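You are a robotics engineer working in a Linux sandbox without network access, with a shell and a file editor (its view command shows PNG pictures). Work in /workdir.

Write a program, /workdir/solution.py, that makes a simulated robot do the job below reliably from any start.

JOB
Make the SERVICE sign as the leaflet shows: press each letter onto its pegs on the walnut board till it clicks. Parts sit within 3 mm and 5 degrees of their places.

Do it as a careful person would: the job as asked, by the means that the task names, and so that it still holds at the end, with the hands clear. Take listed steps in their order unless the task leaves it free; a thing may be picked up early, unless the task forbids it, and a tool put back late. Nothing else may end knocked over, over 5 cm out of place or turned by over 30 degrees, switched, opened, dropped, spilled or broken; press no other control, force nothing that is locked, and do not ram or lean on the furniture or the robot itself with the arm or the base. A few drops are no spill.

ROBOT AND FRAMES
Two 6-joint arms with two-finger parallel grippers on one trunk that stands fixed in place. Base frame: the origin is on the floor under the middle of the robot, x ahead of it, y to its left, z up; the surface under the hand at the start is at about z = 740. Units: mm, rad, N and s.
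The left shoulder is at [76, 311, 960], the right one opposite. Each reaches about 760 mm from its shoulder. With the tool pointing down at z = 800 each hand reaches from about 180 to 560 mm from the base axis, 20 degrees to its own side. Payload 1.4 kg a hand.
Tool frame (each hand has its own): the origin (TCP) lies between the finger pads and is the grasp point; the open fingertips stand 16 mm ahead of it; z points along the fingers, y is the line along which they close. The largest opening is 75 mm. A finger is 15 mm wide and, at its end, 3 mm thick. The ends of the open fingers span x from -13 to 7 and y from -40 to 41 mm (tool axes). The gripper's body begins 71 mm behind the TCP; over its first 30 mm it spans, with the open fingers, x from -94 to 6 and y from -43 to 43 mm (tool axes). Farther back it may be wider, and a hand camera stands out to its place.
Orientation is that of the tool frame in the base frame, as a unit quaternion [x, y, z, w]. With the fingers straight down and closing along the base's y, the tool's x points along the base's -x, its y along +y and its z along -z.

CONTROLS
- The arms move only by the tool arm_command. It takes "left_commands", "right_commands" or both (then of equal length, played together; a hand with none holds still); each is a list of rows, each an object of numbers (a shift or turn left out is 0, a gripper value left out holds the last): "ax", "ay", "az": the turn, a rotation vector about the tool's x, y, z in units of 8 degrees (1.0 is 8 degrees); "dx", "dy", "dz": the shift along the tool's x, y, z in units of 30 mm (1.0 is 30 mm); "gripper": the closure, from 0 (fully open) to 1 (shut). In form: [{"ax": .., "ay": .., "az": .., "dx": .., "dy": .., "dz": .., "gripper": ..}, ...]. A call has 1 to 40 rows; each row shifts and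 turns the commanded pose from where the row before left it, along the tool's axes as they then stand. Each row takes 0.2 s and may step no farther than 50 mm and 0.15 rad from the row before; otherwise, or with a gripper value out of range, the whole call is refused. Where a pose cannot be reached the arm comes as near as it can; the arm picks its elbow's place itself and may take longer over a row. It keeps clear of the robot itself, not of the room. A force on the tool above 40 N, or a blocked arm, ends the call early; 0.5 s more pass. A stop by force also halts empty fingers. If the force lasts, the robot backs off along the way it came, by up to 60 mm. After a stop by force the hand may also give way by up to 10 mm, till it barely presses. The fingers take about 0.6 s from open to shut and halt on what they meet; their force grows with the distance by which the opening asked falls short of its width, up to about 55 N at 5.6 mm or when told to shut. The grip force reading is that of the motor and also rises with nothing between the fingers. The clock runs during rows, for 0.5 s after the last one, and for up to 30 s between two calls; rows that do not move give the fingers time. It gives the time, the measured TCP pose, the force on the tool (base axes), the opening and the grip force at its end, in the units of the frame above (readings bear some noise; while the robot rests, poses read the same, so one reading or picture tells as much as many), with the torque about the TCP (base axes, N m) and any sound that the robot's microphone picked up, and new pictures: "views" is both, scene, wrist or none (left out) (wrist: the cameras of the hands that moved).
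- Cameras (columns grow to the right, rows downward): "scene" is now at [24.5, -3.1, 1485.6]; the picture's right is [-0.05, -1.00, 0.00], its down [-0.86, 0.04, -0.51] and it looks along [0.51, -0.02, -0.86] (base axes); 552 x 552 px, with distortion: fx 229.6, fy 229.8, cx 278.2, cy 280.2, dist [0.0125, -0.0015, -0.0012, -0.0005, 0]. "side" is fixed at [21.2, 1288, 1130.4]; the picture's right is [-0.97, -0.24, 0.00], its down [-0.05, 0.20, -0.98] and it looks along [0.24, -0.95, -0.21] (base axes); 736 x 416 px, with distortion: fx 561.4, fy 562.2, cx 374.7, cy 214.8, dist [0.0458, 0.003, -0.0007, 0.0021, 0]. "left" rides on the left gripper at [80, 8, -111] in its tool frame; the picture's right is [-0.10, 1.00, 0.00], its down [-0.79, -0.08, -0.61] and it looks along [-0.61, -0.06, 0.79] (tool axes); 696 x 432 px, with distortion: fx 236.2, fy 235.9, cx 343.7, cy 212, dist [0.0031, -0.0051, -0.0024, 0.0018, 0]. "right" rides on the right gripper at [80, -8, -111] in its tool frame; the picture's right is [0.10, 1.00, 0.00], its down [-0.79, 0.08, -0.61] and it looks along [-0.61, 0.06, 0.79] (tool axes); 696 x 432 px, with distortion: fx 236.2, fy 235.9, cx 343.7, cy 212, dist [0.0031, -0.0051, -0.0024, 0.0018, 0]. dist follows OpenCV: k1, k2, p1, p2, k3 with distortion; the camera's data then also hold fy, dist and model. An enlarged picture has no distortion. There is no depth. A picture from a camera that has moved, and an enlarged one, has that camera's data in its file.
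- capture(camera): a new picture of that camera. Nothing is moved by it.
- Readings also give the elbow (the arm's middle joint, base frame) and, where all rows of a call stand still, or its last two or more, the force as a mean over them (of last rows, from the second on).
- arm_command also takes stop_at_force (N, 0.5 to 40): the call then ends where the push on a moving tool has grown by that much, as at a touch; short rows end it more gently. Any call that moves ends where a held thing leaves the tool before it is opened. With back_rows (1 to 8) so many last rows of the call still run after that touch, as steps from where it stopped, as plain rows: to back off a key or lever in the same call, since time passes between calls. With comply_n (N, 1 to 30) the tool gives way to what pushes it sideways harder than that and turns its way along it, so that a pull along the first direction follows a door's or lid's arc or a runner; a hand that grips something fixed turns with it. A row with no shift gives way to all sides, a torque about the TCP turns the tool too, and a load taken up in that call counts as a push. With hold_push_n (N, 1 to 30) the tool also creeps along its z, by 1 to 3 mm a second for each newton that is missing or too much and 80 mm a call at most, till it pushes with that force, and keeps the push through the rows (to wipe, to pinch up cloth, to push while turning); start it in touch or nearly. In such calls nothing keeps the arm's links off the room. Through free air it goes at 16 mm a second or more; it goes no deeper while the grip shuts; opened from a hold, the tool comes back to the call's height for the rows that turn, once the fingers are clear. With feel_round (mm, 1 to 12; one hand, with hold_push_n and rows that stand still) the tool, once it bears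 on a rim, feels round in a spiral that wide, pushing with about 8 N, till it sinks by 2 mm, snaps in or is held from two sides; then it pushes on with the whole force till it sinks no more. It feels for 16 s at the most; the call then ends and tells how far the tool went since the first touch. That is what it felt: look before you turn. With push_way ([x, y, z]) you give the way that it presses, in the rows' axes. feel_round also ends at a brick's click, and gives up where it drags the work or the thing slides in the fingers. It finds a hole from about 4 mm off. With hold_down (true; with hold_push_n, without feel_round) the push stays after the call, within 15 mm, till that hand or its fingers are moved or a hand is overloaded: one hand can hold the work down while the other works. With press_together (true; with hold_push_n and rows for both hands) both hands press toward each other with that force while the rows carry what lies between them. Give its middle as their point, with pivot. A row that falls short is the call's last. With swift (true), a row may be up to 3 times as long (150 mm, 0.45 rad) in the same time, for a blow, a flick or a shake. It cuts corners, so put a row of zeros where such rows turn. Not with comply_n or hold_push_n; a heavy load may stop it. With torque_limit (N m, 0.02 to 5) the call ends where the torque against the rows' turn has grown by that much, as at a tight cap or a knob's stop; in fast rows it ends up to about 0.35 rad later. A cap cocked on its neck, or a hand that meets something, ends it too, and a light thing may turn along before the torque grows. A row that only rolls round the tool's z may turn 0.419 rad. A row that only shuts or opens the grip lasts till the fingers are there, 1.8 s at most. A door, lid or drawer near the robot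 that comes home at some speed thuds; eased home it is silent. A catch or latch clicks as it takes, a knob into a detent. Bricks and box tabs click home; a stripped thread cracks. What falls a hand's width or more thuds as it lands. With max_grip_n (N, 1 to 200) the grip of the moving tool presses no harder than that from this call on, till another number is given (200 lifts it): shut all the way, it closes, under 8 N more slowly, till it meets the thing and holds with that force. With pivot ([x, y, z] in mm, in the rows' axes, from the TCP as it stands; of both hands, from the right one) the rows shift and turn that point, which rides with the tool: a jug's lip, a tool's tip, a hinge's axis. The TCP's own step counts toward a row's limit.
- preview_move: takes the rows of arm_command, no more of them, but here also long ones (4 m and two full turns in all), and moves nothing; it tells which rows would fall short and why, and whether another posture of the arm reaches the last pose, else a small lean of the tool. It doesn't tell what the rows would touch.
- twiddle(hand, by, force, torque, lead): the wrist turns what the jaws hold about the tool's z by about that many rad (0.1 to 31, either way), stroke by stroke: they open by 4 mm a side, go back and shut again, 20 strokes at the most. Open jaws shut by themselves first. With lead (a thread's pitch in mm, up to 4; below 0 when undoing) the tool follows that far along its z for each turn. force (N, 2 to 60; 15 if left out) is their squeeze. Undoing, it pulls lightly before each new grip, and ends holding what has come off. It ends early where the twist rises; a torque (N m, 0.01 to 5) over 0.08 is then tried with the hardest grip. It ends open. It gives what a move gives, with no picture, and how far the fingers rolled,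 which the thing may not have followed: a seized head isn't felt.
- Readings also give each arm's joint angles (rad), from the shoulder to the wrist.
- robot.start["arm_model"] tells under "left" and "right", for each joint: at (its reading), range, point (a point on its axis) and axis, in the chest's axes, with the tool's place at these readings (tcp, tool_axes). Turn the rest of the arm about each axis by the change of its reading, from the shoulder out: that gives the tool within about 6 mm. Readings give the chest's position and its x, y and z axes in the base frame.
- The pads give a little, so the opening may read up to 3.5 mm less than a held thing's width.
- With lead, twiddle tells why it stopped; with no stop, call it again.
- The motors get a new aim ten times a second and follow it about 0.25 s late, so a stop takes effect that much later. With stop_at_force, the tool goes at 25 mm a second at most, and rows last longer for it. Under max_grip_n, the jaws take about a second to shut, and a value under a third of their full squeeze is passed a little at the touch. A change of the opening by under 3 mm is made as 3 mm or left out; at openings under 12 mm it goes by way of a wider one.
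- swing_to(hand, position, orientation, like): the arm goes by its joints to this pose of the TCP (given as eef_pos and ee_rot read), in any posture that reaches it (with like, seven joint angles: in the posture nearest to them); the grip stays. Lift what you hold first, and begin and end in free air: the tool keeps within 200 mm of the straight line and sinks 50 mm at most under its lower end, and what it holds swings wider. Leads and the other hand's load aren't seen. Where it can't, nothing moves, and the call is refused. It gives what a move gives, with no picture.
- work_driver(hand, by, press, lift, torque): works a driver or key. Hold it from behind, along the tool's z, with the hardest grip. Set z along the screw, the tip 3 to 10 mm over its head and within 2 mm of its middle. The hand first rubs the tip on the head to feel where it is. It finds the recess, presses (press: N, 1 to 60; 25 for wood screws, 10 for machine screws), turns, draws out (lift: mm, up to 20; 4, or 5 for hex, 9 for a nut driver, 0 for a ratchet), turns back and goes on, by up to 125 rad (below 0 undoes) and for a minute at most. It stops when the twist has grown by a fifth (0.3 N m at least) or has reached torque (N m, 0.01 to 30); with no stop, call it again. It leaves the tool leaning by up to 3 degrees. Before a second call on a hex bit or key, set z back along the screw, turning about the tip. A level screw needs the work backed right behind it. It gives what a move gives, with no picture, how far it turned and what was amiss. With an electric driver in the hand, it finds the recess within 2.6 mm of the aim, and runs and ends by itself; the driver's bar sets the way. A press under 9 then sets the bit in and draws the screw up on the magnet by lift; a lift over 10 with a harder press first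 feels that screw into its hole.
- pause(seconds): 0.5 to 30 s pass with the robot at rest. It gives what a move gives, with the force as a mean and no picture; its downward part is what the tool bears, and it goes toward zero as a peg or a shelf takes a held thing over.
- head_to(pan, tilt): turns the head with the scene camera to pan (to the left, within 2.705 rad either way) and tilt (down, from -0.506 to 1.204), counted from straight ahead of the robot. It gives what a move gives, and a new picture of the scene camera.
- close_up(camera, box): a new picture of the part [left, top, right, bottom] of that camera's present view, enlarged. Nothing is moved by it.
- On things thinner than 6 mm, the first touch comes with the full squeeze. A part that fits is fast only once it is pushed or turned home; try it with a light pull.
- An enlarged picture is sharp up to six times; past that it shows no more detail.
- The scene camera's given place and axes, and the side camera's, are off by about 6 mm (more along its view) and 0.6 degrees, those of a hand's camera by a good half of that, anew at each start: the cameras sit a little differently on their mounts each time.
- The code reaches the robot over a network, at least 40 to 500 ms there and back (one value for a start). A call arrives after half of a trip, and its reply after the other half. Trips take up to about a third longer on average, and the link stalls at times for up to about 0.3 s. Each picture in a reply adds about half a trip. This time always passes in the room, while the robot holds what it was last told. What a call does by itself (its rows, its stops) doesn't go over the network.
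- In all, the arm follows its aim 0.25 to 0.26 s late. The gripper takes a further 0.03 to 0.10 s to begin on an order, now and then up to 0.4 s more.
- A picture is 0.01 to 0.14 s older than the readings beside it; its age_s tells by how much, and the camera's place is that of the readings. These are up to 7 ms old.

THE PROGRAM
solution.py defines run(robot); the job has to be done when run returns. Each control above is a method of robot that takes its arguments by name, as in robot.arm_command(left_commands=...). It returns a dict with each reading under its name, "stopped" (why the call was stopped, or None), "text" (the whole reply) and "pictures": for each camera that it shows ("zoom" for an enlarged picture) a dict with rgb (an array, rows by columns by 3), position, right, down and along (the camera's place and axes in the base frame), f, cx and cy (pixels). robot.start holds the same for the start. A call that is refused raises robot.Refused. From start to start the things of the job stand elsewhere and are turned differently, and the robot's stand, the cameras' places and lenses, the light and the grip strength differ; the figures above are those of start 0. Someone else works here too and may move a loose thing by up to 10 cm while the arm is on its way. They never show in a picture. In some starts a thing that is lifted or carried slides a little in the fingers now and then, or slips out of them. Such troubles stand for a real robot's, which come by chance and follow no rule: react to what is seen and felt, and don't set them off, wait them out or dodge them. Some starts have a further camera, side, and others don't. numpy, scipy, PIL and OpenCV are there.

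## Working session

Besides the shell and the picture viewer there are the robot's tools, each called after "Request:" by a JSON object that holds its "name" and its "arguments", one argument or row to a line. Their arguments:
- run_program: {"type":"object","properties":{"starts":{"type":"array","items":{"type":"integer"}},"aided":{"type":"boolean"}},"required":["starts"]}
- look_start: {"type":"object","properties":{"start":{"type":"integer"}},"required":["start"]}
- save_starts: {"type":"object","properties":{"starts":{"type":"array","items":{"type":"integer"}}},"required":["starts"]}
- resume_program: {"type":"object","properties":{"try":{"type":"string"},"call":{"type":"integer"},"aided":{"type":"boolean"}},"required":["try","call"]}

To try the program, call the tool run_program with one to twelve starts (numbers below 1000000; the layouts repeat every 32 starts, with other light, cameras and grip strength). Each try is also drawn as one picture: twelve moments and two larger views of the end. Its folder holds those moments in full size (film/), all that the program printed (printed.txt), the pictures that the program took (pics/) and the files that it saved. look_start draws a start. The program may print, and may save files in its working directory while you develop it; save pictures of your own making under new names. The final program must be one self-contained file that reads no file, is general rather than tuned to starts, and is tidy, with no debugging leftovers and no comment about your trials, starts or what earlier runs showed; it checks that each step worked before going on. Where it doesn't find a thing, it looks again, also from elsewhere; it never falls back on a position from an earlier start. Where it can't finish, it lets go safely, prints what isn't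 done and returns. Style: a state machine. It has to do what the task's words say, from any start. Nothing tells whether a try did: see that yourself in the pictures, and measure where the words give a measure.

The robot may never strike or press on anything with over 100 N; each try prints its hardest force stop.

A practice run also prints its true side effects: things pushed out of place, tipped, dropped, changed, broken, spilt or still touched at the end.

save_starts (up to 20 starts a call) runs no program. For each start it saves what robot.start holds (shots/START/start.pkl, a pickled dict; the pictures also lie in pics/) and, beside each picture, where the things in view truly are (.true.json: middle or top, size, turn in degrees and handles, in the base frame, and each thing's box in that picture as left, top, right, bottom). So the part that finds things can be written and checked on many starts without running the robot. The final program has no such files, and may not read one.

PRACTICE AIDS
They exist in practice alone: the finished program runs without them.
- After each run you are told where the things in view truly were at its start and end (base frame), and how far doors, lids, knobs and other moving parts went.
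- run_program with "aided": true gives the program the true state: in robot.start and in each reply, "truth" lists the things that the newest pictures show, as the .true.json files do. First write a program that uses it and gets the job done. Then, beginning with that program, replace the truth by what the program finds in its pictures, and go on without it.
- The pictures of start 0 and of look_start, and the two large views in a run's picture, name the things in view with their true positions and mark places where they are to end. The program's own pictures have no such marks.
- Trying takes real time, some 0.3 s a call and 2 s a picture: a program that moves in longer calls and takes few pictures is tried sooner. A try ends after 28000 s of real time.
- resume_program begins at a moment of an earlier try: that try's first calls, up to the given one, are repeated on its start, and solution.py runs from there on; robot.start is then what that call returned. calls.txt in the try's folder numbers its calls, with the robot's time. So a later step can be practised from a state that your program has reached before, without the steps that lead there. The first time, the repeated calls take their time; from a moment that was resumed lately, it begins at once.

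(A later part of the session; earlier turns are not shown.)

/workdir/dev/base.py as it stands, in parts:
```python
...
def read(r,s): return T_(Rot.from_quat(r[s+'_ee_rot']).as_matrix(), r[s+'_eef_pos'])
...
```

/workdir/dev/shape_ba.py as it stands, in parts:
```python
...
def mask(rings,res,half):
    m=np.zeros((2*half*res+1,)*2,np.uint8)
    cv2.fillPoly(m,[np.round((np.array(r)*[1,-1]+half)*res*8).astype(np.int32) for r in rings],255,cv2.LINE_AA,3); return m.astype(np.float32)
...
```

```bash
mkdir -p /workdir/src; cd /workdir; cat > src/p1_geom.py <<'E'
"""Make the SERVICE sign: press the seven letters onto their pegs, from left to right.

The head camera maps the table. Each letter is then measured with a hand camera, gripped, carried
over its pegs, lined up with the board in one picture, pressed home and inspected. A letter that
no arm can take straight to its place is set down in between; one that lies on its side is
turned over first. Lengths are in mm and angles in rad, unless they pass through radians().
"""
from dataclasses import dataclass

import cv2
import numpy as np
from numpy import radians
from scipy.ndimage import gaussian_filter1d
from scipy.spatial.transform import Rotation

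TABLE_Z = 740.0
DOWN = np.diag([-1.0, 1.0, -1.0])
SIDES = {'left': 1, 'right': -1}


# ---------------------------------------------------------------- rigid motions

def pose(rotation=np.eye(3), position=(0, 0, 0)):
    rotation, position = np.asarray(rotation), np.asarray(position)
    out = np.zeros(np.broadcast_shapes(rotation.shape[:-2], position.shape[:-1]) + (4, 4))
    out[..., :3, :3], out[..., :3, 3], out[..., 3, 3] = rotation, position, 1
    return out


def shift(x=0, y=0, z=0):
    return pose(position=(x, y, z))


def about(axis, angle):
    """Rotation matrices about the x, y or z axis (0, 1, 2)."""
    i, j = (axis + 1) % 3, (axis + 2) % 3
    out = np.zeros(np.shape(angle) + (3, 3))
    out[..., axis, axis] = 1
    out[..., i, i] = out[..., j, j] = np.cos(angle)
    out[..., j, i], out[..., i, j] = np.sin(angle), -np.sin(angle)
    return out


def turn(vector):
    return cv2.Rodrigues(np.asarray(vector, float))[0]


def turn_vector(rotation):
    return Rotation.from_matrix(rotation).as_rotvec()


def inverse(frame):
    back = np.swapaxes(frame[..., :3, :3], -1, -2)
    return pose(back, -(back @ frame[..., :3, 3:])[..., 0])


def apply(frame, points):
    return points @ np.swapaxes(frame[..., :3, :3], -1, -2) + frame[..., None, :3, 3]


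def nudge(frame, step):
    """The frame moved by a shift and a turn, both in its own axes."""
    return frame @ pose(turn(step[3:]), step[:3])


def offset(frame, other):
    """The step for which nudge(frame, step) is the other frame."""
    between = inverse(frame) @ other
    return np.r_[between[:3, 3], turn_vector(between[:3, :3])]


def distance(frame, other):
    step = offset(frame, other)
    return np.linalg.norm(step[:3]), np.linalg.norm(step[3:])


def yaw_of(frame):
    return np.arctan2(frame[1, 0] - frame[0, 1], frame[0, 0] + frame[1, 1])


def tilt_of(frame):
    return np.arccos(np.clip(frame[2, 2], -1, 1))


def level(frame, height):
    return pose(about(2, yaw_of(frame)), (frame[0, 3], frame[1, 3], height))


def unit(vectors):
    return vectors / np.maximum(np.linalg.norm(vectors, axis=-1, keepdims=True), 1e-9)


def lattice(xs, ys):
    """Points of the plane z = 0, in rows of equal y."""
    x, y = np.meshgrid(xs, ys)
    return np.stack([x, y, np.zeros_like(x)], -1)


E
cat > src/p2_parts.py <<'E'
# ---------------------------------------------------------------- the parts

def arc(centre, radii, first, last, facets):
    angles = radians(np.linspace(first, last, facets + 1))
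    return np.c_[np.cos(angles), np.sin(angles)] * radii + centre


def stroke(middle, width=14):
    """Outline of a pen stroke along a middle line."""
    steps = unit(np.diff(middle, axis=0))
    along = unit(np.vstack([steps[0], steps[:-1] + steps[1:], steps[-1]]))
    side = np.c_[along[:, 1], -along[:, 0]] * width / 2
    return np.vstack([middle + side, (middle - side)[::-1]])


def edge_samples(ring, spacing):
    """Points, tangents and outward normals along an anticlockwise ring."""
    points, tangents = [], []
    ring = np.c_[ring, np.zeros(len(ring))]
    for a, b in zip(ring, np.roll(ring, -1, 0)):
        length = np.linalg.norm(b - a)
        count = max(1, int(length / spacing))
        points.append(a + np.outer((np.arange(count) + 0.5) / count, b - a))
        tangents.append(np.tile((b - a) / length, (count, 1)))
    points, tangents = np.vstack(points), np.vstack(tangents)
    return points, tangents, np.cross(tangents, (0, 0, 1))


BRIGHT, WALNUT, BRASS, DARK = range(4)


@dataclass
class Edges:
    """Points on a thing's edges; across each, one picture channel falls from inside to outside."""
    points: np.ndarray
    tangents: np.ndarray
    normals: np.ndarray
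    channels: np.ndarray

    @staticmethod
    def of(points, tangents, normals, channel):
        return Edges(points, tangents, normals, np.full(len(points), channel))

    @staticmethod
    def join(parts):
        return Edges(*(np.concatenate(field) for field in zip(*(vars(p).values() for p in parts))))

    def __getitem__(self, keep):
        return Edges(*(field[keep] for field in vars(self).values()))

    def moved(self, frame):
        back = frame[:3, :3].T
        return Edges(apply(frame, self.points), self.tangents @ back, self.normals @ back, self.channels)


class Shape:
    """A letter as a prism. Its frame is in the middle of its face, x along the text, z out of the face."""
    CELL, HALF = 0.25, 64

    def __init__(self, rings, thickness=19.0):
        rings = [np.array(ring, float) for ring in rings]
        self.thickness = thickness
        self.half = np.r_[np.abs(rings[0]).max(0), thickness / 2]
        self.rim = Edges.join([Edges.of(*edge_samples(ring, 2.5), BRIGHT) for ring in rings])
        self.mask = np.zeros((int(2 * self.HALF / self.CELL) + 1,) * 2, np.uint8)
        cv2.fillPoly(self.mask, [np.int32((ring + self.HALF) / self.CELL * 16) for ring in rings], 1, shift=4)

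    def covers(self, points):
        cell = np.clip(np.rint((points[..., :2] + self.HALF) / self.CELL).astype(int), 0, len(self.mask) - 1)
        return self.mask[cell[..., 1], cell[..., 0]] > 0

    def hides(self, points, eye):
        """Whether the prism stands between these points and the eye, all in its frame."""
        heights = np.linspace(-self.thickness + 1, 0, 8)[:, None]
        share = (heights - points[:, 2]) / np.maximum(eye[2] - points[:, 2], 1e-3)
        passes = points + share[..., None] * (eye - points)
        return (self.covers(passes) & (share > 0) & (share < 1)).any(0)

    def edges(self, eye):
        return self.rim


S_HALF = arc((0, 14.5), (17, 14.5), 20, 270, 14)
C_HALF = arc((0, 12), (17, 17), 15, 180, 8)
SHAPES = {
    'S': Shape([stroke(np.vstack([S_HALF, -S_HALF[-2::-1]]))]),
    'E': Shape([[(-22, -36), (22, -36), (22, -22), (-8, -22), (-8, -7), (18, -7), (18, 7), (-8, 7), (-8, 22),
                 (22, 22), (22, 36), (-22, 36)]]),
    'R': Shape([[(-24.5, -36), (-10.5, -36), (-10.5, -10), (-3.7, -10), (9, -36), (24.5, -36), (10.9, -8),
                 (20, 1.5), (22.9, 13), (20, 24.5), (12, 33), (1.5, 36), (-24.5, 36)],
                [(-10.5, 4), (-10.5, 22), *arc((-0.3, 13), (8.7, 9), 90, -90, 6)]]),
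    'V': Shape([[(-8, -36), (8, -36), (27, 36), (12.5, 36), (0, -12), (-12.5, 36), (-27, 36)]]),
    'I': Shape([[(-7, -36), (7, -36), (7, 36), (-7, 36)]]),
    'C': Shape([stroke(np.vstack([C_HALF, C_HALF[::-1] * (1, -1)]))]),
    'F': Shape([[(-22, -36), (-8, -36), (-8, -7), (18, -7), (18, 7), (-8, 7), (-8, 22), (22, 22), (22, 36),
                 (-22, 36)]]),
    'L': Shape([[(-21, -36), (21, -36), (21, -22), (-7, -22), (-7, 36), (-21, 36)]]),
    'lying I': Shape([[(-9.5, -36), (9.5, -36), (9.5, 36), (-9.5, 36)]], 14.0),
}

# The board's frame is in the middle of its top, x along the text. Each place: letter, its middle, its pegs.
BOARD_HALF = np.array([234.8, 59.8, 10.0])
BOARD_Z = TABLE_Z + 2 * BOARD_HALF[2]
PLACES = [
    ('S', -177.5, [(-177.5, 29), (-177.5, -29)]),
    ('E', -114.4, [(-129.4, 29), (-102.4, -29)]),
    ('R', -50.9, [(-68.4, 27), (-68.4, -26)]),
    ('V', 17.6, [(0.3, 26), (34.9, 26)]),
    ('I', 68.6, [(68.6, 20), (68.6, -20)]),
    ('C', 116.6, [(99.6, 0), (117.1, -29)]),
    ('E', 179.4, [(164.4, 29), (191.4, -29)]),
]
PEG_RINGS = np.array([(2.5, 0.0), (2.5, 6.0), (1.3, 8.3)])
PEG_HEIGHT = PEG_RINGS[-1, 1]


E
cat > src/p3_kin.py <<'E'
# ---------------------------------------------------------------- arm geometry

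class Kinematics:
    """Six joints: base yaw, shoulder, elbow, wrist pitch, wrist yaw and roll. All calls take arrays of poses."""

    def __init__(self, start, side):
        model = start['arm_model'][side]
        points = np.array(model['point']) + start['chest position']
        at, ranges, mirror = np.array(model['at']), np.array(model['range']), -SIDES[side]
        self.base = np.r_[points[0, :2], points[1, 2]]
        self.shoulder = np.linalg.norm(points[1] - self.base)
        upper, fore = points[3] - points[1], points[4] - points[3]
        self.upper, self.fore = np.linalg.norm(upper), np.linalg.norm(fore)
        self.crook = at[3] - np.arccos(upper @ fore / self.upper / self.fore)
        axis = unit(np.array(model['axis'][5]))
        wrist = points[5] + axis * ((points[4] - points[5]) @ axis)
        self.link = np.linalg.norm(wrist - points[4])
        self.tool = np.array(model['tool_axes']) @ (np.array(model['tcp']) + start['chest position'] - wrist)
        self.limits = np.sort([mirror * ranges[0], ranges[1], ranges[3], ranges[4], ranges[5] - np.pi / 2, ranges[6]])

    def chain(self, q):
        """Elbow, wrist pitch joint, and the frame of the link after it."""
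        swing = about(2, q[..., 0])
        link = swing @ about(1, q[..., 1:4].sum(-1))
        elbow = self.base + self.shoulder * swing[..., 0] + self.upper * (swing @ about(1, q[..., 1]))[..., 2]
        joint = elbow + self.fore * (swing @ about(1, q[..., 1] + q[..., 2] - self.crook))[..., 2]
        return elbow, joint, pose(link, joint + self.link * link[..., 2])

    def forward(self, q):
        return self.chain(q)[2] @ pose(about(0, q[..., 4]) @ about(2, q[..., 5])) @ shift(*self.tool)

    def joints(self, tool):
        """Joint angles for tool poses, and how far the wrist stays inside the arm's full stretch."""
        wrist = tool[..., :3, 3] - tool[..., :3, :3] @ self.tool - self.base
        yaw = np.arctan2(wrist[..., 1], wrist[..., 0])
        local = about(2, -yaw) @ tool[..., :3, :3]
        pitch = np.arctan2(local[..., 0, 2], local[..., 2, 2]) % (2 * np.pi)
        out = np.hypot(wrist[..., 0], wrist[..., 1]) - self.shoulder - self.link * np.sin(pitch)
        up = wrist[..., 2] - self.link * np.cos(pitch)
        span = np.hypot(out, up)
        bend = np.arccos(np.clip((span ** 2 - self.upper ** 2 - self.fore ** 2) / (2 * self.upper * self.fore), -1, 1))
        shoulder = np.arctan2(out, up) - np.arctan2(self.fore * np.sin(bend), self.upper + self.fore * np.cos(bend))
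        elbow = bend + self.crook
        q = np.stack([yaw, shoulder, elbow, pitch - shoulder - elbow, -np.arcsin(np.clip(local[..., 1, 2], -1, 1)),
                      np.arctan2(local[..., 1, 0], local[..., 1, 1])], -1)
        return q, self.upper + self.fore - span


E
cat > dev/lib.py <<'E'
import glob,pickle,time,sys
for f in sorted(glob.glob('/workdir/src/p*.py')): exec(compile(open(f).read(),f,'exec'))
np.set_printoptions(precision=2,suppress=True,linewidth=200)
E
cat > /tmp/a.py <<'E'
exec(open('dev/lib.py').read())
for i in (0,5,9):
  s=pickle.load(open(f'shots/{i}/start.pkl','rb'))
  for k in SIDES:
    K=Kinematics(s,k); T=pose(Rotation.from_quat(s[k+'_ee_rot']).as_matrix(),s[k+'_eef_pos'])
    q,sl=K.joints(T); print(K.base,K.shoulder,K.upper,K.fore,K.crook,K.link,K.tool); print(q.round(3).tolist(),s[k+'_joint angles'],distance(K.forward(q),T))
print(K.limits)
for k,v in SHAPES.items(): print(k,v.half,len(v.rim.points))
O,V=pickle.load(open('shape_out.pkl','rb'))
print((stroke(np.vstack([S_HALF, -S_HALF[-2::-1]]))[:14]-O['s'][0][:14]).T)
print((stroke(np.vstack([C_HALF, C_HALF[::-1] * (1, -1)]))-O['c'][0]).T)
E
python3 /tmp/a.py
```

```text
[ 60.  299.9 960.1] 19.972981750354645 263.9522305266618 252.1915145281458 0.2405078646698895 74.04323984312114 [ 43.96   0.02 166.22]
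[0.607, 0.08, 1.805, 1.247, -0.01, 0.605] [-0.607, 0.08, 0.0, 1.805, 1.248, 1.581, -0.606] (np.float64(2.2737367544323206e-13), np.float64(1.313779323770233e-16))
[  60.  -300.1  960.1] 20.03397114902586 264.02859693601374 252.20636391653562 0.23966941983907386 73.9910094919487 [ 44.01   0.   166.28]
[0.556, 0.296, 1.546, 1.298, -0.006, 0.55] [0.555, 0.295, 0.0, 1.546, 1.297, 1.564, 0.552] (np.float64(2.3480185464362513e-13), np.float64(5.33437239267644e-16))
[ 60.  300.1 959.9] 20.03397114902586 263.97304786663364 252.21455152310307 0.24028640356513886 73.9989109875186 [ 44.01  -0.01 166.35]
[-0.556, 0.296, 1.545, 1.299, 0.006, -0.554] [0.557, 0.297, 0.0, 1.545, 1.299, 1.566, 0.553] (np.float64(1.6140428288623166e-13), np.float64(2.7225041273375365e-16))
[  60.  -299.9  959.9] 19.9972498109115 263.9862875226667 252.19510304524152 0.24019936288889698 73.98323211282636 [ 43.96  -0.03 166.33]
[-0.582, 0.087, 1.656, 1.389, 0.015, -0.576] [-0.583, 0.087, 0.0, 1.656, 1.389, 1.585, -0.578] (np.float64(2.4116620165382783e-13), np.float64(1.0995940099752063e-16))
[ 60.  300.  959.9] 19.9699774661866 264.05152906203745 252.1859036504618 0.24015465555937454 73.99208997069461 [ 43.94   0.01 166.26]
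[0.516, 0.093, 1.796, 1.253, -0.012, 0.514] [-0.515, 0.093, 0.0, 1.796, 1.253, 1.581, -0.513] (np.float64(5.684341886080802e-14), np.float64(2.542018239948724e-16))
[  60.  -300.   959.9] 19.982242116439284 264.0087877325299 252.20991257284084 0.24046557990125006 74.03482277120834 [ 44.02   0.03 166.27]
[0.52, 0.234, 1.624, 1.279, -0.007, 0.514] [0.52, 0.234, 0.0, 1.625, 1.279, 1.566, 0.517] (np.float64(2.3437142008433856e-13), np.float64(9.508646581845133e-17))
[[-2.58  3.02]
 [-1.54  2.06]
 [ 0.03  3.05]
 [-1.54  1.54]
 [-1.54  1.54]
 [-2.06  2.06]]
S [24.   35.99  9.5 ] 94
E [22.  36.   9.5] 133
R [24.5 36.   9.5] 126
V [27.  36.   9.5] 112
I [ 7.  36.   9.5] 66
C [23.97 35.79  9.5 ] 91
F [22.  36.   9.5] 109
L [21.  36.   9.5] 88
lying I [ 9.5 36.   7. ] 70
[[ 0.28  0.13  0.1   0.05  0.08  0.   -0.   -0.01 -0.06 -0.07 -0.08 -0.09 -0.07 -0.02]
 [ 0.1   0.16  0.21  0.22  0.24  0.23  0.23  0.22  0.15  0.13  0.08  0.06  0.02 -0.02]]
[[-0.18 -0.26 -0.17 -0.15 -0.1  -0.1  -0.05  0.03 -0.04 -0.05  0.03 -0.05 -0.13 -0.14 -0.15 -0.18 -0.28 -0.2  -0.57 -0.49 -0.39 -0.22  0.02  0.12  0.13  0.15  0.23  0.23  0.15  0.17  0.05 -0.14
  -0.25 -0.35 -0.5  -0.56]
 [ 0.18  0.25  0.36  0.47  0.47  0.42  0.31  0.24  0.18 -0.12 -0.27 -0.36 -0.42 -0.48 -0.47 -0.36 -0.28 -0.17 -0.16 -0.28 -0.3  -0.3  -0.35 -0.41 -0.36 -0.26 -0.2   0.19  0.29  0.39  0.33  0.32
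   0.34  0.34  0.29  0.18]]
```

```bash
cd /workdir; cat > src/p4_view.py <<'E'
# ---------------------------------------------------------------- measuring in pictures

class View:
    """One picture with its camera."""

    def __init__(self, picture):
        self.rgb = np.asarray(picture['rgb'], np.float32)
        self.size = np.array(self.rgb.shape[1::-1])
        self.focal = np.array([picture['f'], picture.get('fy', picture['f'])])
        self.centre = np.array([picture['cx'], picture['cy']])
        self.lens = picture.get('dist', np.zeros(5))
        axes = np.array([picture['right'], picture['down'], picture['along']]).T
        self.pose = pose(Rotation.from_matrix(axes).as_matrix(), picture['position'])
        red, green, blue = np.log(cv2.GaussianBlur(self.rgb, (0, 0), 0.7) + 6).transpose(2, 0, 1)
        grey = self.rgb @ np.float32([0.5, 0.35, 0.15])
        bright = 0.2 * np.sqrt(grey + 4)
        self.channels = np.dstack([bright, 2 * (red - green), green - blue, -np.log(grey + 20)])

    def pixels(self, points):
        """Pixels of points that are given in the camera's frame."""
        x, y = np.moveaxis(points[..., :2] / np.maximum(points[..., 2:], 1), -1, 0)
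        k1, k2, p1, p2, k3 = self.lens
        r = np.minimum(x * x + y * y, 4)
        gain = 1 + r * (k1 + r * (k2 + r * k3))
        bent = [x * gain + 2 * p1 * x * y + p2 * (r + 2 * x * x), y * gain + p1 * (r + 2 * y * y) + 2 * p2 * x * y]
        return np.stack(bent, -1) * self.focal + self.centre

    def margin(self, pixels):
        return np.minimum(pixels, self.size - 1 - pixels).min(-1)

    def sample(self, image, pixels):
        flat = np.float32(pixels).reshape(len(pixels), -1, 2)
        values = cv2.remap(image, flat, None, cv2.INTER_LINEAR, borderMode=cv2.BORDER_REPLICATE)
        return values.reshape(pixels.shape[:-1] + image.shape[2:])

    def box(self, points, border):
        """The part of the picture that holds these points, for a close-up; None if they are out of view."""
        pixels = self.pixels(points)
        low, high = np.maximum(pixels.min(0) - border, 0), np.minimum(pixels.max(0) + border, self.size)
        return [int(v) for v in (*low, *high)] if (high - low).min() > 20 else None

    def project(self, frame, edges):
        """Pixels of the edge points of a thing at this frame, and their outward directions in the picture."""
        pixels = self.pixels(apply(frame, edges.points))
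        along = unit(self.pixels(apply(frame, edges.points + 0.2 * edges.tangents)) - pixels)
        across = along[:, ::-1] * (1, -1)
        outward = self.pixels(apply(frame, edges.points + 0.2 * edges.normals)) - pixels
        return pixels, across * np.sign((outward * across).sum(1, keepdims=True))

    def profiles(self, edges, pixels, across, steps):
        """Each edge's own channel at these steps across it."""
        values = self.sample(self.channels, pixels[..., None, :] + across[..., None, :] * steps[:, None])
        return values[np.arange(len(values)), ..., edges.channels]

    def seek(self, frame, edges, reach):
        """For each edge point: how many pixels outward the edge lies, and how strong it is (0 if not seen)."""
        pixels, across = self.project(frame, edges)
        along = across[:, ::-1] * (1, -1)
        steps = np.arange(-np.ceil(reach) - 3, np.ceil(reach) + 3.1, 0.5)
        profile = np.mean([self.profiles(edges, pixels + k * along, across, steps) for k in (-1.2, 0, 1.2)], 0)
        fall = -2 * gaussian_filter1d(profile, 1.6, axis=1, order=1)
        rows = np.arange(len(fall))
        peak = 6 + np.argmax((fall * (1 - 0.3 * (steps / (reach + 1)) ** 2))[:, 6:-6], 1)
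        before, top, after = (fall[rows, peak + k] for k in (-1, 0, 1))
        found = steps[peak] + 0.25 * np.clip((before - after) / np.minimum(before - 2 * top + after, -1e-9), -2, 2)
        sound = (np.abs(found) < reach + 0.5) & (top > 0.015) & (self.margin(pixels) > 4)
        return pixels, across, found, top * sound


@dataclass
class Fit:
    frame: np.ndarray
    information: np.ndarray
    share: float


def slide(view, frame, edges, steps, blur):
    """Of these small steps of the thing, the one that puts most of its edges on edges in the picture."""
    edges = edges[::1 + len(edges.points) // 160]
    frames = frame @ pose(Rotation.from_rotvec(steps[:, 3:]).as_matrix(), steps[:, :3])
    across = view.project(frame, edges)[1]
    pixels = view.pixels(apply(frames, edges.points)).swapaxes(0, 1)
    width = blur * view.focal[0] / np.maximum(apply(frame, edges.points)[:, 2], 50)
    sides = view.profiles(edges, pixels, (across * np.maximum(width, 1)[:, None])[:, None], np.array([-1.0, 1.0]))
    scores = (np.clip(sides[..., 0] - sides[..., 1], -0.25, 0.5) * (view.margin(pixels) > 0)).mean(0)
    return frames[scores.argmax()]


def grid_steps(*ranges):
    """All combinations of steps; each of the six ranges is (largest, spacing) or None."""
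    axes = [np.arange(-r[0], r[0] + r[1] / 2, r[1]) if r else [0.0] for r in ranges]
    return np.stack(np.meshgrid(*axes), -1).reshape(-1, 6)


def fit(view, frame, model, spread, reach=3.0, expected=None):
    """Refine the frame of a thing in the camera's frame by its edges.

    model gives the edges that show from an eye point; spread is how far the frame may plausibly be
    from the expected one, along and about its own axes; reach is how far off its edges may be, in mm.
    """
    expected = frame if expected is None else expected
    prior = np.diag(np.asarray(spread, float) ** -2)
    probes = np.diag([0.01] * 3 + [1e-4] * 3)
    information, share = np.zeros((6, 6)), 0.0
    for narrowing in (1, 0.6, 0.3, 0, 0):
        edges = model(inverse(frame)[:3, 3])
        edges = edges[view.margin(view.pixels(apply(frame, edges.points))) > 4]
        if len(edges.points) < 12:
            return Fit(frame, np.zeros((6, 6)), 0.0)
        span = max(1.5, narrowing * reach * view.focal[0] / np.median(apply(frame, edges.points)[:, 2]))
        pixels, across, found, strength = view.seek(frame, edges, span)
        slopes = np.stack([((view.pixels(apply(nudge(frame, p), edges.points)) - pixels) * across).sum(1) / p.sum()
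                           for p in probes], 1)
        trust = np.minimum(strength / 0.08, 1) ** 2 / 0.35 ** 2
        pull, step = offset(frame, expected), np.zeros(6)
        for tolerance in np.linspace(1, 0.2, 6) * span:
            weights = trust / (1 + ((found - slopes @ step) / tolerance) ** 2) ** 2
            information = slopes.T @ (slopes * weights[:, None])
            step = np.linalg.solve(information + prior, slopes.T @ (weights * found) + prior @ pull)
        frame = nudge(frame, step)
        share = np.mean((strength > 0) & (np.abs(found - slopes @ step) < 0.7))
    return Fit(frame, information, share)


E
cat > dev/t_survey.py <<'E'
import pickle
def reading(r,s): return pose(Rotation.from_quat(r[s+'_ee_rot']).as_matrix(), r[s+'_eef_pos'])
def run(robot):
    rows={}
    for s,sg in SIDES.items():
        K=Kinematics(robot.start,s); A=reading(robot.start,s)
        q0=K.joints(A)[0]; q1=K.joints(pose(about(2,sg*1.3)@DOWN,(120,sg*520,1000)))[0]
        rows[s+'_commands']=[]
        for T in K.forward(q0+np.linspace(0,1,21)[1:,None]*(q1-q0)):
            d=offset(A,T); A=T
            rows[s+'_commands'].append(dict(zip(('dx','dy','dz','ax','ay','az'),map(float,np.r_[d[:3]/30,np.degrees(d[3:])/8]))))
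    r=robot.arm_command(**rows)
    r=robot.head_to(pan=0,tilt=1.05)
    P=[r['pictures']['scene']]; v=View(P[0]); C=inverse(v.pose)
    px=v.pixels(apply(C,lattice([170,830],[-660,660]).reshape(-1,3)+(0,0,TABLE_Z)))
    lo,hi=px.min(0),px.max(0); size=max(hi[1]-lo[1],(hi[0]-lo[0]+80)/3)
    for x in np.linspace(lo[0],hi[0]-size,3):
        top=(lo[1]+hi[1]-size)/2
        P.append(robot.close_up(camera='scene',box=[int(np.clip(a,0,552)) for a in (x,top,x+size,top+size)])['pictures']['zoom'])
    pickle.dump(P,open('survey.pkl','wb'))
E
cat > dev/build.sh <<'E'
#!/bin/sh
cd /workdir; cat src/p*.py "$@" > solution.py; python3 -m py_compile solution.py && wc -l solution.py
E
chmod +x dev/build.sh; dev/build.sh dev/t_survey.py
```

```text
406 solution.py
```

Request:
{"name": "run_program", "arguments": {
  "starts": [0,1,2,3,4,5,6,7,8,9,10,11]
}}

```text
start 0: the program ran to its end; ended at 6 s after 5 calls; force stops 0; side effects: none; picture: runs/012_start0/film.png
truly, at the start (base frame, mm): letter s middle [567.0, 363.0, 749.0], turned -164.0 degrees; letter e middle [455.0, 261.0, 749.0], turned 5.0 degrees; letter r middle [570.0, -74.0, 749.0], turned 17.0 degrees; letter v middle [283.0, -292.0, 749.0], turned -13.0 degrees; letter i middle [214.0, 344.0, 747.0], turned -93.0 degrees; letter c middle [346.0, 279.0, 749.0], turned 119.0 degrees; letter e middle [541.0, -487.0, 749.0], turned 8.0 degrees; letter f middle [412.0, -392.0, 749.0], turned -96.0 degrees; letter l middle [565.0, 130.0, 749.0], turned -95.0 degrees
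truly, at the end (base frame, mm): letter s middle [567.0, 363.0, 749.0], turned -164.0 degrees; letter e middle [455.0, 261.0, 749.0], turned 5.0 degrees; letter r middle [570.0, -74.0, 749.0], turned 17.0 degrees; letter v middle [283.0, -292.0, 749.0], turned -13.0 degrees; letter i middle [214.0, 344.0, 747.0], turned -93.0 degrees; letter c middle [346.0, 279.0, 749.0], turned 119.0 degrees; letter e middle [541.0, -487.0, 749.0], turned 8.0 degrees; letter f middle [412.0, -392.0, 749.0], turned -96.0 degrees

start 1: the program ran to its end; ended at 8 s after 5 calls; force stops 0; side effects: none; picture: runs/012_start1/film.png
truly, at the start (base frame, mm): letter s middle [589.0, -81.0, 749.0], turned 102.0 degrees; letter e middle [352.0, 163.0, 749.0], turned -84.0 degrees; letter r middle [409.0, -602.0, 749.0], turned -110.0 degrees; letter v middle [579.0, -279.0, 749.0], turned -111.0 degrees; letter i middle [289.0, -118.0, 747.0], turned 108.0 degrees; letter c middle [518.0, 339.0, 749.0], turned -101.0 degrees; letter e middle [318.0, -209.0, 749.0], turned 100.0 degrees; letter f middle [412.0, -492.0, 749.0], turned -96.0 degrees; letter l middle [565.0, 30.0, 749.0], turned -95.0 degrees
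truly, at the end (base frame, mm): letter s middle [589.0, -81.0, 749.0], turned 102.0 degrees; letter e middle [352.0, 163.0, 749.0], turned -84.0 degrees; letter r middle [409.0, -602.0, 749.0], turned -110.0 degrees; letter v middle [579.0, -279.0, 749.0], turned -111.0 degrees; letter i middle [289.0, -118.0, 747.0], turned 108.0 degrees; letter c middle [518.0, 339.0, 749.0], turned -101.0 degrees; letter e middle [318.0, -209.0, 749.0], turned 100.0 degrees; letter f middle [412.0, -492.0, 749.0], turned -96.0 degrees

start 2: the program ran to its end; ended at 7 s after 5 calls; force stops 0; side effects: none; picture: runs/012_start2/film.png
truly, at the start (base frame, mm): letter s middle [252.0, 208.0, 749.0], turned 173.0 degrees; letter e middle [317.0, 104.0, 749.0], turned 100.0 degrees; letter r middle [563.0, -269.0, 749.0], turned -59.0 degrees; letter v middle [681.0, -401.0, 749.0], turned 46.0 degrees; letter i middle [705.0, 225.0, 747.0], turned 105.0 degrees; letter c middle [518.0, 453.0, 749.0], turned 71.0 degrees; letter e middle [395.0, -430.0, 749.0], turned 40.0 degrees; letter f middle [412.0, -342.0, 749.0], turned -96.0 degrees; letter l middle [565.0, 180.0, 749.0], turned -95.0 degrees
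truly, at the end (base frame, mm): letter s middle [252.0, 208.0, 749.0], turned 173.0 degrees; letter e middle [317.0, 104.0, 749.0], turned 100.0 degrees; letter r middle [563.0, -269.0, 749.0], turned -59.0 degrees; letter v middle [681.0, -401.0, 749.0], turned 46.0 degrees; letter i middle [705.0, 225.0, 747.0], turned 105.0 degrees; letter c middle [518.0, 453.0, 749.0], turned 71.0 degrees; letter e middle [395.0, -430.0, 749.0], turned 40.0 degrees; letter f middle [412.0, -342.0, 749.0], turned -96.0 degrees

start 3: the program ran to its end; ended at 7 s after 5 calls; force stops 0; side effects: none; picture: runs/012_start3/film.png
truly, at the start (base frame, mm): letter s middle [401.0, 382.0, 749.0], turned 34.0 degrees; letter e middle [547.0, 359.0, 749.0], turned -88.0 degrees; letter r middle [577.0, -278.0, 749.0], turned -80.0 degrees; letter v middle [602.0, -437.0, 749.0], turned -3.0 degrees; letter i middle [576.0, 58.0, 747.0], turned 41.0 degrees; letter c middle [312.0, 106.0, 749.0], turned 30.0 degrees; letter e middle [612.0, -196.0, 749.0], turned 98.0 degrees; letter f middle [462.0, -292.0, 749.0], turned -96.0 degrees; letter l middle [615.0, 230.0, 749.0], turned -95.0 degrees
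truly, at the end (base frame, mm): letter s middle [401.0, 382.0, 749.0], turned 34.0 degrees; letter e middle [547.0, 359.0, 749.0], turned -88.0 degrees; letter r middle [577.0, -278.0, 749.0], turned -80.0 degrees; letter v middle [602.0, -437.0, 749.0], turned -3.0 degrees; letter i middle [576.0, 58.0, 747.0], turned 41.0 degrees; letter c middle [312.0, 106.0, 749.0], turned 30.0 degrees; letter e middle [612.0, -196.0, 749.0], turned 98.0 degrees

start 4: the program ran to its end; ended at 7 s after 5 calls; force stops 0; side effects: none; picture: runs/012_start4/film.png
truly, at the start (base frame, mm): letter s middle [671.0, -66.0, 749.0], turned -16.0 degrees; letter e middle [318.0, -85.0, 749.0], turned 175.0 degrees; letter r middle [652.0, -174.0, 749.0], turned -29.0 degrees; letter v middle [287.0, -505.0, 749.0], turned -55.0 degrees; letter i middle [619.0, 379.0, 747.0], turned -125.0 degrees; letter c middle [495.0, 301.0, 749.0], turned -111.0 degrees; letter e middle [357.0, -337.0, 749.0], turned 144.0 degrees; letter l middle [615.0, 80.0, 749.0], turned -95.0 degrees; letter f middle [462.0, -442.0, 749.0], turned -96.0 degrees
truly, at the end (base frame, mm): letter s middle [671.0, -66.0, 749.0], turned -16.0 degrees; letter e middle [318.0, -85.0, 749.0], turned 175.0 degrees; letter r middle [652.0, -174.0, 749.0], turned -29.0 degrees; letter v middle [287.0, -505.0, 749.0], turned -55.0 degrees; letter i middle [619.0, 379.0, 747.0], turned -125.0 degrees; letter c middle [495.0, 301.0, 749.0], turned -111.0 degrees; letter e middle [357.0, -337.0, 749.0], turned 144.0 degrees; letter f middle [462.0, -442.0, 749.0], turned -96.0 degrees

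start 5: the program ran to its end; ended at 7 s after 5 calls; force stops 0; side effects: none; picture: runs/012_start5/film.png
truly, at the start (base frame, mm): letter s middle [327.0, 294.0, 749.0], turned 171.0 degrees; letter e middle [334.0, 142.0, 749.0], turned 2.0 degrees; letter r middle [650.0, -101.0, 749.0], turned 118.0 degrees; letter v middle [358.0, -544.0, 749.0], turned -67.0 degrees; letter i middle [549.0, 197.0, 747.0], turned 73.0 degrees; letter c middle [558.0, 310.0, 749.0], turned -25.0 degrees; letter e middle [606.0, -277.0, 749.0], turned -162.0 degrees; letter f middle [462.0, -442.0, 749.0], turned -96.0 degrees; letter l middle [615.0, 80.0, 749.0], turned -95.0 degrees
truly, at the end (base frame, mm): letter s middle [327.0, 294.0, 749.0], turned 171.0 degrees; letter e middle [334.0, 142.0, 749.0], turned 2.0 degrees; letter r middle [650.0, -101.0, 749.0], turned 118.0 degrees; letter v middle [358.0, -544.0, 749.0], turned -67.0 degrees; letter i middle [549.0, 197.0, 747.0], turned 73.0 degrees; letter c middle [558.0, 310.0, 749.0], turned -25.0 degrees; letter e middle [606.0, -277.0, 749.0], turned -162.0 degrees; letter f middle [462.0, -442.0, 749.0], turned -96.0 degrees

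start 6: the program ran to its end; ended at 7 s after 5 calls; force stops 0; side effects: none; picture: runs/012_start6/film.png
truly, at the start (base frame, mm): letter s middle [569.0, 280.0, 749.0], turned 44.0 degrees; letter e middle [542.0, 62.0, 749.0], turned 27.0 degrees; letter r middle [582.0, -209.0, 749.0], turned -100.0 degrees; letter v middle [254.0, -7.0, 749.0], turned -18.0 degrees; letter i middle [289.0, 248.0, 747.0], turned 150.0 degrees; letter c middle [542.0, 405.0, 749.0], turned 41.0 degrees; letter e middle [454.0, -452.0, 749.0], turned -27.0 degrees; letter f middle [412.0, -342.0, 749.0], turned -96.0 degrees
truly, at the end (base frame, mm): letter s middle [569.0, 280.0, 749.0], turned 44.0 degrees; letter e middle [542.0, 62.0, 749.0], turned 27.0 degrees; letter r middle [582.0, -209.0, 749.0], turned -100.0 degrees; letter v middle [254.0, -7.0, 749.0], turned -18.0 degrees; letter i middle [289.0, 248.0, 747.0], turned 150.0 degrees; letter c middle [542.0, 405.0, 749.0], turned 41.0 degrees; letter e middle [454.0, -452.0, 749.0], turned -27.0 degrees; letter f middle [412.0, -342.0, 749.0], turned -96.0 degrees

start 7: the program ran to its end; ended at 7 s after 5 calls; force stops 0; side effects: none; picture: runs/012_start7/film.png
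truly, at the start (base frame, mm): letter s middle [386.0, 380.0, 749.0], turned 152.0 degrees; letter e middle [583.0, 134.0, 749.0], turned 102.0 degrees; letter r middle [561.0, -198.0, 749.0], turned 27.0 degrees; letter v middle [307.0, -464.0, 749.0], turned -77.0 degrees; letter i middle [647.0, 291.0, 747.0], turned -86.0 degrees; letter c middle [302.0, 495.0, 749.0], turned 92.0 degrees; letter e middle [644.0, -331.0, 749.0], turned -3.0 degrees; letter f middle [412.0, -292.0, 749.0], turned -96.0 degrees
truly, at the end (base frame, mm): letter s middle [386.0, 380.0, 749.0], turned 152.0 degrees; letter e middle [583.0, 134.0, 749.0], turned 102.0 degrees; letter r middle [561.0, -198.0, 749.0], turned 27.0 degrees; letter v middle [307.0, -464.0, 749.0], turned -77.0 degrees; letter i middle [647.0, 291.0, 747.0], turned -86.0 degrees; letter c middle [302.0, 495.0, 749.0], turned 92.0 degrees; letter e middle [644.0, -331.0, 749.0], turned -3.0 degrees; letter f middle [412.0, -292.0, 749.0], turned -96.0 degrees

start 8: the program ran to its end; ended at 7 s after 5 calls; force stops 0; side effects: none; picture: runs/012_start8/film.png
truly, at the start (base frame, mm): letter s middle [553.0, 176.0, 749.0], turned 26.0 degrees; letter e middle [256.0, 104.0, 749.0], turned 68.0 degrees; letter r middle [607.0, -335.0, 749.0], turned -155.0 degrees; letter v middle [316.0, -527.0, 749.0], turned -177.0 degrees; letter i middle [284.0, -29.0, 747.0], turned 149.0 degrees; letter c middle [374.0, 317.0, 749.0], turned 157.0 degrees; letter e middle [535.0, -531.0, 749.0], turned -102.0 degrees; letter f middle [412.0, -442.0, 749.0], turned -96.0 degrees; letter l middle [565.0, 80.0, 749.0], turned -95.0 degrees
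truly, at the end (base frame, mm): letter s middle [553.0, 176.0, 749.0], turned 26.0 degrees; letter e middle [256.0, 104.0, 749.0], turned 68.0 degrees; letter r middle [607.0, -335.0, 749.0], turned -155.0 degrees; letter v middle [316.0, -527.0, 749.0], turned -177.0 degrees; letter i middle [284.0, -29.0, 747.0], turned 149.0 degrees; letter c middle [374.0, 317.0, 749.0], turned 157.0 degrees; letter e middle [535.0, -531.0, 749.0], turned -102.0 degrees; letter f middle [412.0, -442.0, 749.0], turned -96.0 degrees

start 9: the program ran to its end; ended at 6 s after 5 calls; force stops 0; side effects: none; picture: runs/012_start9/film.png
truly, at the start (base frame, mm): letter s middle [308.0, 207.0, 749.0], turned -164.0 degrees; letter e middle [490.0, 352.0, 749.0], turned -168.0 degrees; letter r middle [280.0, -234.0, 749.0], turned -103.0 degrees; letter v middle [517.0, -503.0, 749.0], turned -99.0 degrees; letter i middle [432.0, 254.0, 747.0], turned -15.0 degrees; letter c middle [334.0, 430.0, 749.0], turned 82.0 degrees; letter e middle [577.0, -309.0, 749.0], turned -158.0 degrees; letter f middle [412.0, -392.0, 749.0], turned -96.0 degrees; letter l middle [565.0, 130.0, 749.0], turned -95.0 degrees
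truly, at the end (base frame, mm): letter s middle [308.0, 207.0, 749.0], turned -164.0 degrees; letter e middle [490.0, 352.0, 749.0], turned -168.0 degrees; letter r middle [280.0, -234.0, 749.0], turned -103.0 degrees; letter v middle [517.0, -503.0, 749.0], turned -99.0 degrees; letter i middle [432.0, 254.0, 747.0], turned -15.0 degrees; letter c middle [334.0, 430.0, 749.0], turned 82.0 degrees; letter e middle [577.0, -309.0, 749.0], turned -158.0 degrees; letter f middle [412.0, -392.0, 749.0], turned -96.0 degrees

start 10: the program ran to its end; ended at 9 s after 5 calls; force stops 0; side effects: none; picture: runs/012_start10/film.png
truly, at the start (base frame, mm): letter s middle [601.0, -7.0, 749.0], turned 25.0 degrees; letter e middle [530.0, 450.0, 749.0], turned 168.0 degrees; letter r middle [322.0, -115.0, 749.0], turned -39.0 degrees; letter v middle [616.0, -274.0, 749.0], turned -173.0 degrees; letter i middle [310.0, 194.0, 747.0], turned -64.0 degrees; letter c middle [443.0, 354.0, 749.0], turned -111.0 degrees; letter e middle [597.0, -121.0, 749.0], turned -28.0 degrees; letter f middle [412.0, -292.0, 749.0], turned -96.0 degrees; letter l middle [565.0, 230.0, 749.0], turned -95.0 degrees
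truly, at the end (base frame, mm): letter s middle [601.0, -7.0, 749.0], turned 25.0 degrees; letter e middle [530.0, 450.0, 749.0], turned 168.0 degrees; letter r middle [322.0, -115.0, 749.0], turned -39.0 degrees; letter v middle [616.0, -274.0, 749.0], turned -173.0 degrees; letter i middle [310.0, 194.0, 747.0], turned -64.0 degrees; letter c middle [443.0, 354.0, 749.0], turned -111.0 degrees; letter e middle [597.0, -121.0, 749.0], turned -28.0 degrees; letter f middle [412.0, -292.0, 749.0], turned -96.0 degrees

start 11: the program ran to its end; ended at 7 s after 5 calls; force stops 0; side effects: none; picture: runs/012_start11/film.png
truly, at the start (base frame, mm): letter s middle [495.0, 241.0, 749.0], turned -132.0 degrees; letter e middle [594.0, -91.0, 749.0], turned -167.0 degrees; letter r middle [584.0, -258.0, 749.0], turned 47.0 degrees; letter v middle [374.0, -534.0, 749.0], turned 49.0 degrees; letter i middle [383.0, 390.0, 747.0], turned -63.0 degrees; letter c middle [302.0, 70.0, 749.0], turned -7.0 degrees; letter e middle [666.0, -416.0, 749.0], turned 108.0 degrees; letter f middle [412.0, -442.0, 749.0], turned -96.0 degrees; letter l middle [565.0, 80.0, 749.0], turned -95.0 degrees
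truly, at the end (base frame, mm): letter s middle [495.0, 241.0, 749.0], turned -132.0 degrees; letter e middle [594.0, -91.0, 749.0], turned -167.0 degrees; letter r middle [584.0, -258.0, 749.0], turned 47.0 degrees; letter v middle [374.0, -534.0, 749.0], turned 49.0 degrees; letter i middle [383.0, 390.0, 747.0], turned -63.0 degrees; letter c middle [302.0, 70.0, 749.0], turned -7.0 degrees; letter e middle [666.0, -416.0, 749.0], turned 108.0 degrees; letter f middle [412.0, -442.0, 749.0], turned -96.0 degrees
```

```bash
cd /workdir; cat > /tmp/a.py <<'E'
exec(open('dev/lib.py').read())
out=[]
for i in (1,4,7,10):
    P=pickle.load(open(f'runs/012_start{i}/survey.pkl','rb'))
    out.append(np.hstack([p['rgb'][...,::-1] for p in P[1:]])[60:-40]); print([round(p['f']) for p in P])
cv2.imwrite('view/a.png',np.vstack(out))
E
python3 /tmp/a.py
```

```text
[285, 778, 777, 778]
[228, 754, 753, 754]
[282, 776, 775, 776]
[208, 738, 738, 738]
```

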